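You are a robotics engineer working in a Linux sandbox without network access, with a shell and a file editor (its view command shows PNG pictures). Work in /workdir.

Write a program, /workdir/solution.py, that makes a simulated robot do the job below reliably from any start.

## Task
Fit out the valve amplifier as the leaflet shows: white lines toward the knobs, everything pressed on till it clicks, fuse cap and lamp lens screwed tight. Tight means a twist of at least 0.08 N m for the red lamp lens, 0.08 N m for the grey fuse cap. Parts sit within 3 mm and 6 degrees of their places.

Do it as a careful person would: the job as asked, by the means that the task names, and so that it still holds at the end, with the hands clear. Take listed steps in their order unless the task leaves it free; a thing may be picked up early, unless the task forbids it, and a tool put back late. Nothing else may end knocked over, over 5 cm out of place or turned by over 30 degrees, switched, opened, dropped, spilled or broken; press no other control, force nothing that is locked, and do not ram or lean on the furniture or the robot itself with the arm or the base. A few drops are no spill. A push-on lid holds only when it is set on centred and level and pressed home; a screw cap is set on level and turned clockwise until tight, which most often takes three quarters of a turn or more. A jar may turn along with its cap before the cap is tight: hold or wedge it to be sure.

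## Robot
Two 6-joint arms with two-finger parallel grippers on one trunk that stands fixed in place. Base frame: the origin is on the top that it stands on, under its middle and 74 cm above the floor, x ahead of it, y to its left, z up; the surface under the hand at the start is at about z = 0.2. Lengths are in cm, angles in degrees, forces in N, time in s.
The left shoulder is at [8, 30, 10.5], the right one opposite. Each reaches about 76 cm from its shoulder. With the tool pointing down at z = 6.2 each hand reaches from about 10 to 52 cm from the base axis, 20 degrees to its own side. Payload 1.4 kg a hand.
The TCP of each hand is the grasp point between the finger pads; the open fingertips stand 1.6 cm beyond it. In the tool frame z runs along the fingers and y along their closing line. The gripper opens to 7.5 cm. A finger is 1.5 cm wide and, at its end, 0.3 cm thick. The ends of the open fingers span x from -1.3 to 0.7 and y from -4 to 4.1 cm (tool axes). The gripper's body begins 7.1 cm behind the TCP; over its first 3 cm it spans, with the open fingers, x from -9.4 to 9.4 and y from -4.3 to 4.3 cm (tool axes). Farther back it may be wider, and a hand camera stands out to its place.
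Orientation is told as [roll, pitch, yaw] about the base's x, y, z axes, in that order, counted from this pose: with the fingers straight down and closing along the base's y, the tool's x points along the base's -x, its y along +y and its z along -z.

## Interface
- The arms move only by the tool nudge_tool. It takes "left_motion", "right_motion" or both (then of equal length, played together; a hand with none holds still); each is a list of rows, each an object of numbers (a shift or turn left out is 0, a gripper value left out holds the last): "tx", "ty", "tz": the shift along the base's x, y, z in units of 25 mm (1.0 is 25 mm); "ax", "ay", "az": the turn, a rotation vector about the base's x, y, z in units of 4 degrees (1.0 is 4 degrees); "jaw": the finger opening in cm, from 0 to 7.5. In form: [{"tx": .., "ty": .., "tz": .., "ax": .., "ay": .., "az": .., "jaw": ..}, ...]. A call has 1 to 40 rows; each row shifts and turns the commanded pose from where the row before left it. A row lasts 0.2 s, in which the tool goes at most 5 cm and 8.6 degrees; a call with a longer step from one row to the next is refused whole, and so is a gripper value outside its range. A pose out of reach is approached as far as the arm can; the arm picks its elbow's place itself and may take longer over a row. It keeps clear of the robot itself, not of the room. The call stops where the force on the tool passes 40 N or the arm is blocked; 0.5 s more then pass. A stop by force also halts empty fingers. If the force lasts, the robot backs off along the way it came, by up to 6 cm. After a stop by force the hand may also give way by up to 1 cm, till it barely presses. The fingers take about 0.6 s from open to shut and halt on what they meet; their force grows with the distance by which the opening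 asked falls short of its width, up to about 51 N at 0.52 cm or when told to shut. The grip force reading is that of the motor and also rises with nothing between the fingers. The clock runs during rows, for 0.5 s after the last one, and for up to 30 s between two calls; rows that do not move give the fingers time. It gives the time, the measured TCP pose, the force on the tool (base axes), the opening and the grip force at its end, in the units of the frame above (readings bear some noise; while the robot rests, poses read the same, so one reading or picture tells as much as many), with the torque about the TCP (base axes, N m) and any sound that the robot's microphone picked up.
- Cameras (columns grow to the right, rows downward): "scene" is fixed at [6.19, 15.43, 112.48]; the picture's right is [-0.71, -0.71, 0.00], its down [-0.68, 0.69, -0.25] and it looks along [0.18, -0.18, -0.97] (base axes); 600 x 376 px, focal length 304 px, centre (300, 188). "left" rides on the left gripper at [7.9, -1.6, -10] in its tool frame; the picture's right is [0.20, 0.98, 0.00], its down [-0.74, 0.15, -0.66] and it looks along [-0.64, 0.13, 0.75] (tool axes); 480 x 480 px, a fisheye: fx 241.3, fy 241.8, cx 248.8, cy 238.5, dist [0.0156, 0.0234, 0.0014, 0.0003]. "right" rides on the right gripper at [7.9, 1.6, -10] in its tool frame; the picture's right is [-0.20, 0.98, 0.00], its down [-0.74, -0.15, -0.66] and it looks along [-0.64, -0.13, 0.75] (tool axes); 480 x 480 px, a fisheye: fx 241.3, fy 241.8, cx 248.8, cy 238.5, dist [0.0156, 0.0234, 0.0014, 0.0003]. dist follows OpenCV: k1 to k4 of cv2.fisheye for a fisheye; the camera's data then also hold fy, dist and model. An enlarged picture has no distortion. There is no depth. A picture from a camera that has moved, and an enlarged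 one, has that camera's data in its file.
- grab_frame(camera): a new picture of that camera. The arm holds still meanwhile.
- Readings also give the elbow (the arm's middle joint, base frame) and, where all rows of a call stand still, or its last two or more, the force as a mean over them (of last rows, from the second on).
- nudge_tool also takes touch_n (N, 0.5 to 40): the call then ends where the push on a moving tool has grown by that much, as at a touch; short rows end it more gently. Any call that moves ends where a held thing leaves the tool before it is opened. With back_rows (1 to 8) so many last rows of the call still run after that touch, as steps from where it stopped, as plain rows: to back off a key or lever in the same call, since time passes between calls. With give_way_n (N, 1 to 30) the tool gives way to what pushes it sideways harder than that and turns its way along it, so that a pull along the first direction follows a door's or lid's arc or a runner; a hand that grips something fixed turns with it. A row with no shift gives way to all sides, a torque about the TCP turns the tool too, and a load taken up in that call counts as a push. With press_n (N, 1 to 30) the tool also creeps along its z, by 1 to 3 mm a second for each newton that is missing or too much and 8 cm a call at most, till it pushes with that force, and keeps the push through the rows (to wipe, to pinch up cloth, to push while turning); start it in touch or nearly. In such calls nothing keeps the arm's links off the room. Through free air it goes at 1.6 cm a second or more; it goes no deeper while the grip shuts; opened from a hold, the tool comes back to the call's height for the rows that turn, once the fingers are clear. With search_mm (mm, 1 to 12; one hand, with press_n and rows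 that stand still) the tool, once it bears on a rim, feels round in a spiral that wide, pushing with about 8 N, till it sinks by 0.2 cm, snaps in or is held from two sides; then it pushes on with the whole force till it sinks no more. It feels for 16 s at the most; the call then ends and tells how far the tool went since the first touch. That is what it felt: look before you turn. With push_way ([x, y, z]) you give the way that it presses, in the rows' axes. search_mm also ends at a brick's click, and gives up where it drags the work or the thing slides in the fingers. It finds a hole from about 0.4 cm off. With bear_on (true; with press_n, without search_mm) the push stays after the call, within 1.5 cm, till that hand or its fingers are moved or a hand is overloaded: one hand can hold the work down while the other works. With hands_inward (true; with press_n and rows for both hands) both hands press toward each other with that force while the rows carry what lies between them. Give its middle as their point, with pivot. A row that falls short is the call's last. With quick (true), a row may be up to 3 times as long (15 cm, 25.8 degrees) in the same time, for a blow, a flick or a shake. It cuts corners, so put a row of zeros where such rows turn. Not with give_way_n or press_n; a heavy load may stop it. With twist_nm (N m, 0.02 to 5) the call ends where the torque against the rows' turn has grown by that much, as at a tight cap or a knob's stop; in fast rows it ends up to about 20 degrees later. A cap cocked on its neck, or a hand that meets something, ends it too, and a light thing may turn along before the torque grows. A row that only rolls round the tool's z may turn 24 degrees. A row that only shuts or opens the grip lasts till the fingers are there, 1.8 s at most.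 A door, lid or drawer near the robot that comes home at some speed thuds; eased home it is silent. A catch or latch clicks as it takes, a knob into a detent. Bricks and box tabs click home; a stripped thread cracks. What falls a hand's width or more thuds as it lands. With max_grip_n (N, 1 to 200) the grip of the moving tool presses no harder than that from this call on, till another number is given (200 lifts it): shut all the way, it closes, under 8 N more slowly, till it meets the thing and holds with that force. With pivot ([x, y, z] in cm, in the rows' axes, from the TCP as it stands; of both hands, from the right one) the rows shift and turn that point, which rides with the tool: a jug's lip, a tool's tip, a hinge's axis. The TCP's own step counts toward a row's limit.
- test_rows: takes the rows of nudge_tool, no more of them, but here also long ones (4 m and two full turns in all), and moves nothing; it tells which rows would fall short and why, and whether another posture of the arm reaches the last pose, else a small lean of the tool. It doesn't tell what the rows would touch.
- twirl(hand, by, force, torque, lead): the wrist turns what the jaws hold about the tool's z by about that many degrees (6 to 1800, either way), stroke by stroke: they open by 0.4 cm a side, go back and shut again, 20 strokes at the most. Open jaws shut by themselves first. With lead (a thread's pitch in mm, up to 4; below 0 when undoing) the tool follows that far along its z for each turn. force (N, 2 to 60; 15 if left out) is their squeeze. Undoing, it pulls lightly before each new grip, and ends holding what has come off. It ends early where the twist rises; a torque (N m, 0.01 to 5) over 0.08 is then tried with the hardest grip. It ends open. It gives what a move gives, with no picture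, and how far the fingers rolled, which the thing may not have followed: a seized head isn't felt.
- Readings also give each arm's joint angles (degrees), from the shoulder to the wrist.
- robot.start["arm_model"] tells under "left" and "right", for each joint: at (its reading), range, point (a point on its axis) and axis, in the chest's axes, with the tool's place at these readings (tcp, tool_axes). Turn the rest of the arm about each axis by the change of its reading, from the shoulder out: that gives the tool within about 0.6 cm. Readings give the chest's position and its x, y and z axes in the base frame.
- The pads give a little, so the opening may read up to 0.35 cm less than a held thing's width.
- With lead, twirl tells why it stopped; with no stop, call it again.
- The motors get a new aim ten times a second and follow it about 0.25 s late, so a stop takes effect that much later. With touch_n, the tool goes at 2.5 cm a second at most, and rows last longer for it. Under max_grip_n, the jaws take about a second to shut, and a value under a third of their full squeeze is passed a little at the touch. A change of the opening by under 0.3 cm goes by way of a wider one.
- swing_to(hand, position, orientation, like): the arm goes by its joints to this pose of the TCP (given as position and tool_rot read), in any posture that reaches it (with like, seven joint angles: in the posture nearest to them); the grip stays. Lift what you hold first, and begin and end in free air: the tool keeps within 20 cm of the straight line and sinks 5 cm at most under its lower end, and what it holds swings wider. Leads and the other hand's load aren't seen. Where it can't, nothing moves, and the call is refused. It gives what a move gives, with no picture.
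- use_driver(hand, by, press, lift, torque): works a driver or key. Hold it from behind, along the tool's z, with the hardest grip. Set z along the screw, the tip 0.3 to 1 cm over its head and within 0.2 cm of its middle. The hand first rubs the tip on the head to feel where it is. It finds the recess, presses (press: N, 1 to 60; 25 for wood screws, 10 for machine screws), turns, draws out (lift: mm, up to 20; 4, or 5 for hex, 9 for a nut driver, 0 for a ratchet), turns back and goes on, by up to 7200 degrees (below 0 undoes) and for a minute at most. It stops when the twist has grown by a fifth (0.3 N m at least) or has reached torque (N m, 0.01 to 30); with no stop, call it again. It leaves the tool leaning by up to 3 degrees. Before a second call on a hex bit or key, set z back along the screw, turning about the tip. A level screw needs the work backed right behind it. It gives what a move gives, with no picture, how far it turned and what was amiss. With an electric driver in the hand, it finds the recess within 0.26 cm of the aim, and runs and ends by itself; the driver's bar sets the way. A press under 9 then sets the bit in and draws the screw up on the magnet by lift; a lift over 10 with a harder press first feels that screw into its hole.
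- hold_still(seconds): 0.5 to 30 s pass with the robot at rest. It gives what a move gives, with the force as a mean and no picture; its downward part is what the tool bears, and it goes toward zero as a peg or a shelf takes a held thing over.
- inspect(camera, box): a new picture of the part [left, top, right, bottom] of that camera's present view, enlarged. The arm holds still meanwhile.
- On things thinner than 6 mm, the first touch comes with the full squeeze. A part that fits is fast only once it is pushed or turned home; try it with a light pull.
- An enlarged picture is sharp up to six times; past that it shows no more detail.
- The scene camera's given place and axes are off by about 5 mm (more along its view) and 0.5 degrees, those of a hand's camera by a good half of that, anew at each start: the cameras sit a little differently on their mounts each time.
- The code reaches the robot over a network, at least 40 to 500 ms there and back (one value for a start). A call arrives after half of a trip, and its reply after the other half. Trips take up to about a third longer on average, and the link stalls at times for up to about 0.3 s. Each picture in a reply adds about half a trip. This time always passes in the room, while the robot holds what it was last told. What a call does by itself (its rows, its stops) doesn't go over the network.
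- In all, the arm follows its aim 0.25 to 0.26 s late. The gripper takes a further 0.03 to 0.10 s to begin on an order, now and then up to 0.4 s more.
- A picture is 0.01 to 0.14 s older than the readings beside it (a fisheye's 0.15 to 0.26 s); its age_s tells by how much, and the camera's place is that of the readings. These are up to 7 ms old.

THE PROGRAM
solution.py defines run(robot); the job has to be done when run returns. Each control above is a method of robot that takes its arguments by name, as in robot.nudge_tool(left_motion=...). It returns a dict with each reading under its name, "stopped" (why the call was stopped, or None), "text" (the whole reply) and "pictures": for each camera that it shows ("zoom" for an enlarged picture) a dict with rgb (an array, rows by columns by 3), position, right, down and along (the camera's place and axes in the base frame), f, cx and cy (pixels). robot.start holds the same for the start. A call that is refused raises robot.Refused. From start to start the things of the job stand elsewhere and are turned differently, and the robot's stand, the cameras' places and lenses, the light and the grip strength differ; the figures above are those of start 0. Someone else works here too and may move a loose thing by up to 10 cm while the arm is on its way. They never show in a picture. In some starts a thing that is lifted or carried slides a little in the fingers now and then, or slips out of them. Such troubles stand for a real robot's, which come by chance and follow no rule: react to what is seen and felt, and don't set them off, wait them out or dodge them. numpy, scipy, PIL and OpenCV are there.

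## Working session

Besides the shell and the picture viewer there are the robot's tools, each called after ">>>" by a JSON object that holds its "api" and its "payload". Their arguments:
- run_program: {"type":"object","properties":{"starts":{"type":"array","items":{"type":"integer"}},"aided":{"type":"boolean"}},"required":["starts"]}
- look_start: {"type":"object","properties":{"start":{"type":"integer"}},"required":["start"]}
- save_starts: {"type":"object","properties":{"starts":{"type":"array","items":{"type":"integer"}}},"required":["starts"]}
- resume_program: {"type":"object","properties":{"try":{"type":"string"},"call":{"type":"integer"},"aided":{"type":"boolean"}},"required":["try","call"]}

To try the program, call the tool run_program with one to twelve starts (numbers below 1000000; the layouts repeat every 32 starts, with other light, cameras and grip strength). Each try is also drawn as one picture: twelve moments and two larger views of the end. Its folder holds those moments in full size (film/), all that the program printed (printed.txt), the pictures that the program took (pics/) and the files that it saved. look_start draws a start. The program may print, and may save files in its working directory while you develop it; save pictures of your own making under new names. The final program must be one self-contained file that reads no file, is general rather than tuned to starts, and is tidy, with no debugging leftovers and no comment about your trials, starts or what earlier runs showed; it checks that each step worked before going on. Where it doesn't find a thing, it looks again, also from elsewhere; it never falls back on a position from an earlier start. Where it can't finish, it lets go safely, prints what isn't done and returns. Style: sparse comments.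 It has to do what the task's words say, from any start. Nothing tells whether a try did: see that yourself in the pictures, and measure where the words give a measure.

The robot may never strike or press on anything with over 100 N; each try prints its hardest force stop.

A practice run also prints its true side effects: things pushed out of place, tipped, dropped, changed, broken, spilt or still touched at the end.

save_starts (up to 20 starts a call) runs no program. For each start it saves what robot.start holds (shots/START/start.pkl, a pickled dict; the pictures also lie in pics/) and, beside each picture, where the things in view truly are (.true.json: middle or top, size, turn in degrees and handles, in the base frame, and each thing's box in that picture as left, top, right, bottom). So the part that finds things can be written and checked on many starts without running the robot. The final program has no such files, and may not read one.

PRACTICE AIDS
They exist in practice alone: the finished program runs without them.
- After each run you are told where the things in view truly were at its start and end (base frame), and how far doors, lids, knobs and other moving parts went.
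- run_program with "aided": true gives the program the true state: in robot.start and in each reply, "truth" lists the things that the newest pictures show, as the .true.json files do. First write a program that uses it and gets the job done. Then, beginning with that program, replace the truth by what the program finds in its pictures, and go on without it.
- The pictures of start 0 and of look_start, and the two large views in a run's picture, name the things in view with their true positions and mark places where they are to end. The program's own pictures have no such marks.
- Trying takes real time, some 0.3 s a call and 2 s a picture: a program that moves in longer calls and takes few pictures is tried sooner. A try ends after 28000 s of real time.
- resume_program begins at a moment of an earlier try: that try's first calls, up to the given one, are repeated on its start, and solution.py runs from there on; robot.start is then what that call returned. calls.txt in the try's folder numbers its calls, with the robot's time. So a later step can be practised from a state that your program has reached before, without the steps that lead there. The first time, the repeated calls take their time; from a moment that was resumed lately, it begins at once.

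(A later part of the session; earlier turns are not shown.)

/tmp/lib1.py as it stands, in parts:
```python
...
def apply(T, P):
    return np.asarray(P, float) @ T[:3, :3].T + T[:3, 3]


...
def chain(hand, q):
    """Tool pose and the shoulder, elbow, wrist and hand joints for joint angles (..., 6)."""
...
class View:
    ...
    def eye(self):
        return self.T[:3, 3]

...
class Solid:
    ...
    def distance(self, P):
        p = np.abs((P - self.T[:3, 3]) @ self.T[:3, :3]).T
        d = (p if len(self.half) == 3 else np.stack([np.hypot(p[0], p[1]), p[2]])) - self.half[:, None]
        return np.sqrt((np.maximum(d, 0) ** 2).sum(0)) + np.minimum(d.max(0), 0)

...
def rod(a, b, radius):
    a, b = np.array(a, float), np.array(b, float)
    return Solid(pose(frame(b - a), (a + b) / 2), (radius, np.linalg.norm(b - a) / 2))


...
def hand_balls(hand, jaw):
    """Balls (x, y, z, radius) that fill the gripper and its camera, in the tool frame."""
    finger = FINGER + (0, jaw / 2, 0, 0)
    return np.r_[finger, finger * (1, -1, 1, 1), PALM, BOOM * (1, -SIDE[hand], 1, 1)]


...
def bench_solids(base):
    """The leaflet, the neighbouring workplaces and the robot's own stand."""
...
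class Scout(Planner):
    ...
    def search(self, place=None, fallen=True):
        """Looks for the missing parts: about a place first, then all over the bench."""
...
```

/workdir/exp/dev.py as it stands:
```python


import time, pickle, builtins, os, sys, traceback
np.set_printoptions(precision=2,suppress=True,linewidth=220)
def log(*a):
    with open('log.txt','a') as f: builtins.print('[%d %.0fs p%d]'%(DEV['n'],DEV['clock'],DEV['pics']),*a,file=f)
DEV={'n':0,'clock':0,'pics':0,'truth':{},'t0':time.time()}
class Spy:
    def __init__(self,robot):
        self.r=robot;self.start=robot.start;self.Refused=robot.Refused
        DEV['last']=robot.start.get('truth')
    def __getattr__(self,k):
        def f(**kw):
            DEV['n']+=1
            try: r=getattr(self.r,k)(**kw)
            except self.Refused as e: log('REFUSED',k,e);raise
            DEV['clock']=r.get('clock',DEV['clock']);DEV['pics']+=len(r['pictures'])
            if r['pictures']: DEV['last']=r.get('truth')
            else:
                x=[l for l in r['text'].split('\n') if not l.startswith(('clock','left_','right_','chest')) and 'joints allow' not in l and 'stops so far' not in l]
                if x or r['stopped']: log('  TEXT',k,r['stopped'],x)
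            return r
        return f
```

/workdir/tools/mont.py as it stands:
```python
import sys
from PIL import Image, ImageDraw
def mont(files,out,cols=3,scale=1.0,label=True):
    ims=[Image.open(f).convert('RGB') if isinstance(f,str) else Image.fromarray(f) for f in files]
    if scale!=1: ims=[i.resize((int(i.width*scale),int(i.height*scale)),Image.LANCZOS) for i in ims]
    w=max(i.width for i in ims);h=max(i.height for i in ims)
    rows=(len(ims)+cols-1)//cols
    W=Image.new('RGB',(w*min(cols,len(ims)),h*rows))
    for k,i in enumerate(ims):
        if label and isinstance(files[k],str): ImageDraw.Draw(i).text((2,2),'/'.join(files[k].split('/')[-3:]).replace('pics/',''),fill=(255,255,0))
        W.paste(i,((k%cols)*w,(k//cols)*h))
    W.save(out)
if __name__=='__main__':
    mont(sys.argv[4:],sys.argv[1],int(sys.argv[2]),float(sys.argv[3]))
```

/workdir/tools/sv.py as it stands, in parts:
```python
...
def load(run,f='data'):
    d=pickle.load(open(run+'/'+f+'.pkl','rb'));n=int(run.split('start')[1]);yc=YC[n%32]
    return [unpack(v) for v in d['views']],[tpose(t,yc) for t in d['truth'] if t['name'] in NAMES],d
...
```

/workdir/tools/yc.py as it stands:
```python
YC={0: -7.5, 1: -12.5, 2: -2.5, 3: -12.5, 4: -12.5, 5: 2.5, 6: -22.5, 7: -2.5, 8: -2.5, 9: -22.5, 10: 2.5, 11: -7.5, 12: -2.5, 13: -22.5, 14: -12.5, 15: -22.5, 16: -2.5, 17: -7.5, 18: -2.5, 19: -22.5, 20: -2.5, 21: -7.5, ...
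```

```bash
cd /workdir; cat > tools/self.py <<'E'
import sys;sys.path[:0]=['tools']
from sv import *
import re,collections
D=[x for f in sorted(glob.glob('runs/023*/data.pkl')) for x in pickle.load(open(f,'rb'))]
C=collections.Counter();B=[];OK=[]
for h,Q,t,gap,oq in D:
    m=re.search(r'\(row (\d+): ([^;]*); short by ([\d.]+)',t);C[m and m.group(2)]+=1
    if m: i=int(m.group(1));B.append((h,Q[i-1],Q[i],gap,m.group(2),float(m.group(3))))
    OK+=[(h,q,gap) for q in Q[:(i-1 if m else 41)]]
if __name__=='__main__':
  print(C);body=bench_solids(np.eye(4))[-8:];names='plateL baseL shL plateR baseR shR foot mast upper fore'.split();R=collections.defaultdict(list)
  for h,a,b,gap,why,short in B:
    T,J=chain(h,a);hb=hand_balls(h,gap);P=apply(T,hb[:,:3]);S=body+[rod(J[0],J[1],4),rod(J[1],J[2],3)]
    d=np.array([s.distance(P)-hb[:,3] for s in S]);d[-1,54:57]=9;i,j=np.unravel_index(d.argmin(),d.shape)
    if 'body' in why: R[names[i][:4].rstrip('LR'),'finger' if j<42 else 'palm' if j<len(hb)-4 else 'cam'].append(d.min())
    else: print(h,why[:30],a.round(),names[i],j,d.min().round(1))
  for k,v in R.items(): print(k,np.sort(v).round(1))
E
python3 tools/self.py
```

```text
Counter({None: 346, "the arm would meet the robot's body": 139, 'the arm would meet the other arm': 35})
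right the arm would meet the other a [ 82.  36.  50.  75. -20.  57.] fore 58 -0.6
right the arm would meet the other a [ 74.   6. 114. -27.  29. -85.] fore 58 2.3
right the arm would meet the other a [ 86.  51.  71. -56. -29.  30.] fore 58 0.9
right the arm would meet the other a [ 84.  51.  49.  68. -80.  67.] fore 58 -0.2
right the arm would meet the other a [ 78.  62.  66. -77.  16.  50.] fore 58 -0.0
right the arm would meet the other a [ 82.  38.  66.  24. -49.  10.] fore 58 1.2
right the arm would meet the other a [88. 17. 49. 58. -0. 63.] fore 58 -0.3
right the arm would meet the other a [ 85.  54.  74. -63. -18.  35.] shL 58 0.5
right the arm would meet the other a [ 75.  35.  96. -55.  30.  -2.] fore 58 1.0
right the arm would meet the other a [ 75.  53.  38.  31.  34. -47.] fore 58 0.8
right the arm would meet the other a [ 71.  47.  46.  49.  47. -95.] fore 58 0.1
right the arm would meet the other a [91. 24. 45. 74. -2. 50.] fore 58 -0.6
right the arm would meet the other a [ 86.  45.  77. -52. -40.  55.] fore 58 1.1
right the arm would meet the other a [80. 29. 61. 43. -2. 55.] fore 58 0.2
right the arm would meet the other a [76. 29. 87. -4. 31. 93.] shL 9 1.4
right the arm would meet the other a [69. 54. 61. -1. 76. 86.] shL 3 0.2
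left the arm would meet the other a [-78.  46.  42.  65. -29.  52.] fore 58 -0.4
left the arm would meet the other a [-77.  50.  39.  30. -25.   6.] fore 58 0.8
left the arm would meet the other a [-83.  27.  74.  27.  24.  -2.] fore 58 1.0
left the arm would meet the other a [-96.  18.  62.  29.  63. -70.] fore 58 1.1
left the arm would meet the other a [-92.  11.  94. -36.  58. -78.] mast 58 1.2
left the arm would meet the other a [-90.  33.  70.  65. -17. -16.] fore 58 -0.5
left the arm would meet the other a [-76.  38.  69.  36. -41. -79.] shR 6 -1.0
left the arm would meet the other a [-64.  32.  59. -39. -62.  13.] fore 58 1.9
left the arm would meet the other a [-72.  73.  38. -15. -44.  67.] shR 60 -2.0
left the arm would meet the other a [-68.  51.  45.  31. -67.  17.] fore 58 1.0
left the arm would meet the other a [-84.  52.  62. -76.  59.  75.] fore 58 0.1
left the arm would meet the other a [-90.  -0.  84.  -5.  18. -15.] mast 58 -1.8
left the arm would meet the other a [-78.  42.  89. -46.  -1.  33.] shR 60 -3.2
left the arm would meet the other a [-87.  20.  45.  63.  69.  89.] fore 58 -0.2
left the arm would meet the other a [-75.   1. 102. -15. -36. -31.] fore 58 2.5
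left the arm would meet the other a [-84.  61.  59. -66.  76. -88.] fore 58 0.7
left the arm would meet the other a [-83.  55.  37.  41.  54. -91.] fore 58 0.4
left the arm would meet the other a [ -83.   63.   54.  -23.   66. -106.] shR 58 -2.5
left the arm would meet the other a [-83.  48.  60. -45.  22. -27.] fore 58 1.5
('mast', 'palm') [-7.  -6.5 -6.1 -5.2 -5.2 -4.6 -4.6 -4.6 -4.6 -4.5 -4.3 -4.1 -3.7 -3.5 -3.4 -3.2 -2.8 -2.6 -1.8 -1.  -0.4]
('fore', 'palm') [-0.6 -0.6 -0.6 -0.6 -0.6 -0.6 -0.6 -0.6 -0.6 -0.6 -0.6 -0.6 -0.6 -0.6 -0.6 -0.6 -0.6 -0.6 -0.6 -0.6 -0.6 -0.6 -0.6 -0.6 -0.5 -0.5 -0.5 -0.5 -0.5 -0.5 -0.5 -0.5 -0.5 -0.5 -0.5 -0.5 -0.5 -0.5 -0.5 -0.5 -0.5 -0.5 -0.5
 -0.5 -0.5 -0.5 -0.4 -0.4 -0.4 -0.4 -0.4 -0.4 -0.4 -0.3 -0.3 -0.3 -0.2 -0.2  0.3  0.9  1.   1.8  1.8]
('sh', 'finger') [-0.8 -0.7 -0.7 -0.7 -0.7 -0.6 -0.5 -0.5 -0.4]
('uppe', 'cam') [-1.4 -1.3 -1.2 -1.1 -1.  -1.  -1.  -0.9 -0.8 -0.7]
('mast', 'cam') [-4.  -3.  -1.8  1. ]
('sh', 'cam') [-2.7 -2.3 -1.8 -1.4 -1.3 -1.3 -1.2 -0.9 -0.9 -0.8 -0.8 -0.8 -0.7 -0.5 -0.4 -0.1]
('mast', 'finger') [-3.7 -1.8 -1.8 -1.  -1.  -0.2  0.8]
('sh', 'palm') [-4.5 -1.5 -1.2 -0.9 -0.7 -0.5 -0.4]
('base', 'cam') [-0.6 -0.5]
```

```bash
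cd /workdir && ls && ls runs | tail -8 && wc -l src/*.py && cat mk.sh
```

```text
exp
mk.sh
pics
runs
shots
solution.py
src
start0
tools
019_start34
019_start35
020_start24
020_start7
022_start24
022_start7
023_start3
023_start8
   256 src/arm.py
    84 src/bench.py
    74 src/berths.py
    93 src/cam.py
   151 src/find.py
   360 src/job.py
   118 src/kin.py
    91 src/parts.py
   155 src/plan.py
   127 src/room.py
    60 src/route.py
    96 src/scout.py
   155 src/shape.py
   190 src/station.py
  2010 total
cd /workdir; cat src/kin.py src/cam.py src/bench.py src/room.py src/shape.py src/arm.py src/route.py src/parts.py src/berths.py src/find.py src/station.py src/plan.py src/scout.py src/job.py > /tmp/core.py
cat /tmp/core.py exp/shapes0.py exp/dev.py exp/dev2.py > /tmp/lib1.py
cat /tmp/lib1.py $1 > solution.py; python3 -c "import ast;ast.parse(open('solution.py').read())"
```

```bash
cd /workdir && cat src/job.py
```

```text
class Hold:
    """A part in a hand, and its pose in the tool frame."""

    def __init__(self, arm, part, T):
        self.arm, self.part, self.width = arm, part, arm.gap
        self.update(T)

    def update(self, T):
        self.held = inv(self.arm.tool) @ T
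        balls = self.part.kind.balls
        self.arm.load = np.c_[apply(self.held, balls[:, :3]), balls[:, 3]]

    @property
    def T(self):
        return self.arm.tool @ self.held

    def tool_for(self, T):
        return T @ inv(self.held)

    def line_up(self, T, slack):
        return self.arm.home_in(self.tool_for(T), self.held[:3, 3], slack)

    def measure(self, views):
        """Finds how the part sits in the fingers; tells whether its white line showed."""
        kind, guess = self.part.kind, self.T
        pad = pose(p=apply(inv(self.held), PAD))
        fits = []
        for shift, turn, reaches in ((0.3, 3, (0.8, 0.3, 0.1)), (0.8, 10, (2.0, 0.8, 0.3, 0.1))):
            known = near(guess @ pad, shift, turn)
            fits.append(align(kind.shape, views, guess, lambda T: known(T @ pad), reaches, 0.1))
            if fits[-1][1] > 0.44:
                break
        T, _, shifts = max(fits, key=lambda fit: fit[1])
        T, lined = self.part.find_line([settled(*each) for each in zip(views, shifts)], T)
        self.update(T)
        return lined


class Job(Scout):
    """Fits the parts one after another."""

    hold = None

    def grip(self, arm, part, T, width):
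        """Shuts the fingers on a part that is at the pose T."""
        arm.wait(4, 0, max_grip_n=200)
        if not 0.7 * width[0] - 0.1 < arm.gap < width[1] + 0.25:
            return None
        centre = apply(inv(arm.tool) @ T, apply(inv(T) @ arm.tool, PAD)[2] * UP)
        return Hold(arm, part, pose(p=-centre[1] * arm.tool[:3, 1]) @ T)

    def pick(self, part, arm, G, jaw):
        kind = part.kind
        self.reach(arm, arm.joints_for(backed(part.T @ G, kind.standoff))[0], jaw)
        arm.wait()
        view = self.look(arm, part.middle, 0.45 * kind.length + 2)
        view.doubt = 0.5
        T, _, shifts = align(kind.shape, [view], part.T, at_rest(kind, part.T, 0.05, 0.05, 0.5), (1.5, 0.6, 0.2), 0.15)
        if likeness(kind, T, [view], shifts) < 0.08:
            raise Gone(part)
        T = pose(p=shifts[0]) @ T
        spare = jaw / 2 - kind.radius
        arm.home_in(backed(T @ G, kind.standoff), PAD, (0.4 * spare, 0.6, 3, 3), 6)
        self.way_out = arm, arm.tool
        arm.glide(T @ G, min(0.8, spare))
        arm.home_in(T @ G, PAD, (0.12, 0.15, 2, 2.5), 8)
        self.hold = self.grip(arm, part, T, (2 * min(kind.radius, 1.4), 2 * kind.radius))
        if not self.hold:
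            arm.wait(3, jaw)
            raise Gone(part)
        part.T, part.berth, self.way_out = None, None, None
        self.lift(3.0)

    def lift(self, height):
        arm = self.hold.arm
        goal = raised(arm.tool, height)
        for pull in (0, 10, 16, 20):
            q = arm.line(arm.tool, goal, 0.6)
            if not arm.follow(arm.lead(q) + arm.yielding(PAD, pull * UP)):
                arm.anchor()
            if arm.tool[2, 3] > goal[2, 3] - min(1.2, height / 2) or arm.gap < self.hold.width / 2:
                return
        raise Snag("the %s does not come up" % self.hold.part.kind.name)

    def let_go(self, jaw):
        hold, arm = self.hold, self.hold.arm
        arm.relax()
        hold.part.T = hold.T
        arm.wait(3, jaw)
        arm.load, self.hold = NO_LOAD, None
        self.way_out = arm, backed(arm.tool, hold.part.kind.standoff - 0.5)
        self.withdraw()

    def withdraw(self):
        """Takes the open fingers off a part, if they are about one."""
        if self.way_out:
            (arm, T), self.way_out = self.way_out, None
            if arm.adrift:
                arm.anchor()
            arm.glide(T, 0.8)

    def put_down(self, rests):
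        hold, arm, kind = self.hold, self.hold.arm, self.hold.part.kind
        for _ in range(2):
            cost, T = self.plan_rest(arm, hold.part, inv(hold.held), rests)
            if cost == np.inf:
                raise Snag("no place to put the %s down" % kind.name)
            self.reach(arm, arm.joints_for(raised(T, 3.0))[0])
            arm.wait()
            before = hold.held
            hold.measure([self.look(arm, apply(hold.T, kind.length / 2 * UP), 0.45 * kind.length + 2)])
            if before[:3, 2] @ hold.held[:3, 2] > 0.998:
                break
        arm.home_in(raised(T, 3.0), PAD, (0.6, 1.0, 1.2, 4), 8)
        arm.glide(raised(T, -0.5), 0.35)
        self.let_go(2 * kind.radius + 1.6)

    def aimed_views(self, berth, views):
        """Adds to the views of the held part one of the other hand, and sets each right by the berth's mark."""
        hold, arm = self.hold, self.hold.arm
        kind, other, T = hold.part.kind, self.other(arm), hold.T
        stem = berth.place + np.arange(0.3, 8)[:, None] * UP
        screens = [s for s in self.things() if s.distance(stem).min() > 0.2]
        tip = berth.T[:3, 3] + berth.entry * UP
        if not views:
            views.append(self.look(arm, apply(T, (0.35 * min(kind.length, 8) - 0.5) * UP), 0.3 * min(kind.length, 8) + 2.2))
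        sides = spin(2, np.flatnonzero(hold.part.unseen)[::6])[:, :, 0] @ T[:3, :3].T

        def dislike(way):
            level = unit(way * (1, 1, 0))
            cost = 3 * np.abs(way[:, 2] - 0.5) + 5 * (level @ unit((views[-1].eye - tip) * (1, 1, 0))) ** 2
            if len(sides):
                cost -= 5 * len(views) * (level @ sides.T > 0.6).mean(1)
            elif kind.line and unit((views[0].eye - tip) * (1, 1, 0)) @ T[:3, 0] < 0.55:
                cost += 3 * (level @ T[:3, 0] < 0.55)
            return cost
        watcher, q = self.viewpoint([other], np.array([tip, tip + min(kind.length, 3) * UP]), dislike, screens)
        if watcher:
            self.go(other, q)
            other.wait()
            views.append(self.look(other, apply(T, 0.3 * kind.length * UP), 0.35 * kind.length + 2.5))
        for view in views:
            if view.doubt > 0.25:
                own = view.screens + screens
                view.screens, view.doubt, mark = own + hold.part.solids(T), 0.001, pose(p=berth.place)
                seen, share, _ = align(berth.mark, [view], mark, near(mark, 0.15, 0.01), (0.6, 0.3, 0.1), 0.1)
                view.screens, view.doubt = own, 0.2
                if share > 0.4:
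                    view.T, view.doubt = pose(p=berth.place - seen[:3, 3]) @ view.T, 0.02
        return views

    def plan_seat(self, berth):
        """The pose in which to set the held part into its berth, and whether that is its final one."""
        hold, kind = self.hold, self.hold.part.kind
        seats = turned(berth.T, TURNS)
        T = hold.tool_for(seats)
        cost = self.place_costs(hold.arm, hold.part, berth, T) + 2 * turn_cost(TURNS * bool(kind.line))
        cost += np.abs(wrap(TURNS - math.degrees(math.atan2(-hold.T[1, 0], -hold.T[0, 0])))) / 300
        if cost.min() == np.inf:
            raise Snag("the %s is held so that it can't be fitted" % kind.name)
        return seats[cost.argmin()], not kind.line or TURNS[cost.argmin()] == 0

    def offer(self, berth):
        """Brings the held part just over its berth, by sight; gives what plan_seat gives."""
        hold, arm = self.hold, self.hold.arm
        seat, final = self.plan_seat(berth)
        for _ in range(7):
            miss = difference(hold.T, raised(seat, berth.entry + 0.7))
            if np.linalg.norm(miss[:3]) > 2 or np.linalg.norm(miss[3:]) > 12:
                if np.linalg.norm(miss[:3]) < 2:
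                    self.lift(1.0)
                self.reach(arm, arm.joints_for(hold.tool_for(raised(seat, berth.entry + 1.5)))[0])
            hold.line_up(raised(seat, berth.entry + 0.7), (0.2, 0.2, 2, 2))
            views, before = [], hold.T
            if not hold.measure(self.aimed_views(berth, views)) and (final or hold.part.unseen.sum() > 60):
                hold.measure(self.aimed_views(berth, views))
            change = difference(before, hold.T)
            if np.linalg.norm(change[:3]) < 0.5 and np.linalg.norm(change[3:]) < 6 and not (final and hold.part.unseen.any()):
                return seat, final
            seat, final = self.plan_seat(berth)
        raise Snag("the %s does not come into line" % hold.part.kind.name)

    def press(self, berth, seat, final):
        """Sets the held part in and presses it home; tells whether it went."""
        hold, arm = self.hold, self.hold.arm
        foot, clicks = hold.held[:3, 3], arm.clicks

        def height():
            return hold.T[2, 3] - seat[2, 3]
        hold.line_up(raised(seat, berth.entry + 0.45), (0.05, 0.2, 1.5, 1.3) if berth.entry < 4 else (0.1, 0.25, 1.5, 5))
        arm.dip(foot, height() - berth.entry + (0.4 if berth.entry < 4 else 1.0))
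        if berth.entry > 4:
            arm.glide(hold.tool_for(raised(seat, 1.0)), 0.5)
        for force in (2, 3, 4, 6, 8, 10, 12, 14) if final and berth.hold == "click" else (2, 3, 4, 4, 4):
            if not arm.push(hold.tool_for(raised(seat, max(height() - 0.3, -0.5))), foot, -force * UP):
                raise Snag("the %s arm was stopped" % arm.hand)
            if arm.clicks > clicks:
                return True
            if force >= 6 and height() > berth.entry - 0.45:
                return False
        return not (final and berth.hold == "click") and height() < (0.4 if final else 0.95)

    def insert(self, berth):
        hold, arm, part = self.hold, self.hold.arm, self.hold.part
        for _ in range(4):
            seat, final = self.offer(berth)
            if self.press(berth, seat, final):
                break
            arm.relax()
            self.lift(seat[2, 3] + berth.entry + 1.2 - hold.T[2, 3])
        else:
            raise Snag("the %s does not go on" % part.kind.name)
        self.let_go(2 * part.kind.radius + 1.3)
        part.T, part.berth = seat, berth
        if final and berth.hold == "screw":
            self.screw(part, berth)
        part.fitted = self.check(arm, part, berth) and final

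    def check(self, arm, part, berth):
        """Whether the pictures show a part in its berth, with its white line toward the knobs."""
        kind = part.kind
        arm.wait()
        views = [self.look(each, part.middle, 0.45 * kind.length + 1.5) for each in self.arms
                 if each is arm or each.faces(each.tool[None], part.middle[None]).all()]
        T, share, shifts = align(kind.shape, views, part.T, near(part.T, (0.02, 0.02, 0.3), 0.5), (0.8, 0.3, 0.1), 0.1)
        if share < 0.25 and likeness(kind, T, views, shifts) < 0.05:
            raise Gone(part)
        part.T, _ = part.find_line([settled(*each) for each in zip(views, shifts)], T)
        return not kind.line or not part.unseen.any() and abs(difference(berth.T, part.T)[5]) < 4.5

    def screw(self, part, berth):
        """Turns a cap on, stroke by stroke, till it stops the wrist at once twice running."""
        arm, poses = self.plan_strokes(part, berth)
        jaw, turn, stops = 2 * part.kind.radius + 1.6, 0, 0
        self.park(self.other(arm))
        self.reach(arm, arm.joints_for(raised(poses[0], 2.0))[0], jaw)
        for _ in range(30):
            T = raised(poses, -0.3 * min(turn / 720, 1))
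            q = arm.joints_for(T)[0]
            self.way_out = arm, raised(T[0], 3.0)
            arm.glide(T[0], 0.4)
            arm.home_in(T[0], PAD, (0.12, 0.15, 2, 3), 8)
            arm.wait(4, 0, max_grip_n=200)
            if abs(arm.gap - 2 * part.kind.radius) > 0.35:
                arm.wait(3, jaw)
                raise Gone(part)
            ran = arm.sweep(q, 2.0, twist_nm=0.18 if stops else 0.12)
            at = int(np.abs(q - arm.q).sum(1).argmin())
            turn, stops = turn + 5 * at, 0 if ran else stops + 1 if at <= 3 else 1
            self.way_out = arm, raised(T[at], 3.0)
            arm.wait(2, jaw)
            if stops >= 3 and turn > 360 or stops >= 5:
                return self.withdraw()
            if arm.adrift:
                arm.anchor()
            arm.sweep(np.r_[[arm.q], arm.joints_for(raised(T[at::-1], 0.7))[0]], 0.0)
        raise Snag("the %s does not get tight" % part.kind.name)

    def fetch(self, berth):
        """Takes a part for the berth in hand, or first brings it to a better place."""
        spare = [part for part in self.parts if part.kind is berth.kind and not part.fitted]
        if all(part.T is None for part in spare):
            self.search()
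        spare = [part for part in spare if part.berth] or [part for part in spare if part.T is not None]
        if not spare:
            raise Snag("no %s is to be seen" % berth.kind.name)
        part = min(spare, key=lambda each: self.plan(each, berth)[0][0]) if len(spare) > 1 else spare[0]
        if not part.berth or part.unseen.any():
            self.study(part)
        (cost, *grasp), rests = self.plan(part, berth)
        if cost == np.inf:
            raise Snag("neither hand can get at the " + part.kind.name)
        self.pick(part, *grasp)
        if rests:
            self.put_down(rests)

    def plan(self, part, berth):
        direct = self.plan_grasp(part, berth)
        if direct[0] > 12 and not part.berth:
            rests = self.rests(part, berth, part.upright)
            relay = self.plan_relay(part, rests)
            if relay[0] + 2 < direct[0]:
                return relay, rests
        return direct, None

    def recover(self, snag):
        """Gets back to a known state after a step that went wrong."""
        place = None
        if isinstance(snag, Gone):
            place = snag.part.middle
            snag.part.forget()
        if self.hold:
            arm = self.hold.arm
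            arm.wait(3)
            if arm.gap < self.hold.width / 2:
                place = self.hold.T[:3, 3]
                self.hold.part.forget()
                arm.load, self.hold = NO_LOAD, None
        self.withdraw()
        if place is not None:
            self.search(place, not isinstance(snag, Gone))

    def fit(self, berth):
        snag = Snag("it does not come right")
        for _ in range(12):
            try:
                if not self.hold:
                    self.fetch(berth)
                if self.hold:
                    self.insert(berth)
            except Snag as trouble:
                snag = trouble
                self.recover(snag)
            if any(part.fitted and part.berth is berth for part in self.parts):
                return
        raise snag

    def prepare(self):
        self.stand_clear()
        swings = [0, 135, 45]
        while not self.find_chassis():
            if not swings:
                raise Snag("the chassis is not to be seen")
            for arm in self.arms:
                arm.travel([arm.q, RAISED + (swings[0] * SIDE[arm.hand], 0, 0, 0, 0, 0)])
            swings.pop(0)
        for arm in self.arms[::-1]:
            self.calibrate(arm)
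            self.park(arm)
        self.search(fallen=False)

    def finish(self):
        """Puts down what is still in hand and takes both arms away."""
        steps = [self.withdraw, lambda: self.hold and self.set_aside()] + [lambda arm=arm: self.park(arm) for arm in self.arms * 2]
        for step in steps:
            try:
                step()
            except (Snag, self.robot.Refused) as snag:
                print("While clearing away: %s" % snag)

    def set_aside(self):
        part = self.hold.part
        berth = next(berth for berth in LEAFLET if berth.kind is part.kind and not any(each.berth is berth for each in self.parts))
        self.put_down(self.rests(part, berth, self.hold.held[2, 2] < -0.7))


def run(robot):
    job = Job(robot)
    try:
        job.prepare()
        for berth in LEAFLET:
            job.fit(berth)
    except (Snag, robot.Refused) as snag:
        print("Stopped: %s" % snag)
    job.finish()
    for berth in LEAFLET:
        if not any(part.fitted and part.berth is berth for part in job.parts):
            print("Not done: %s on %s" % (berth.kind.name, berth.name))
```

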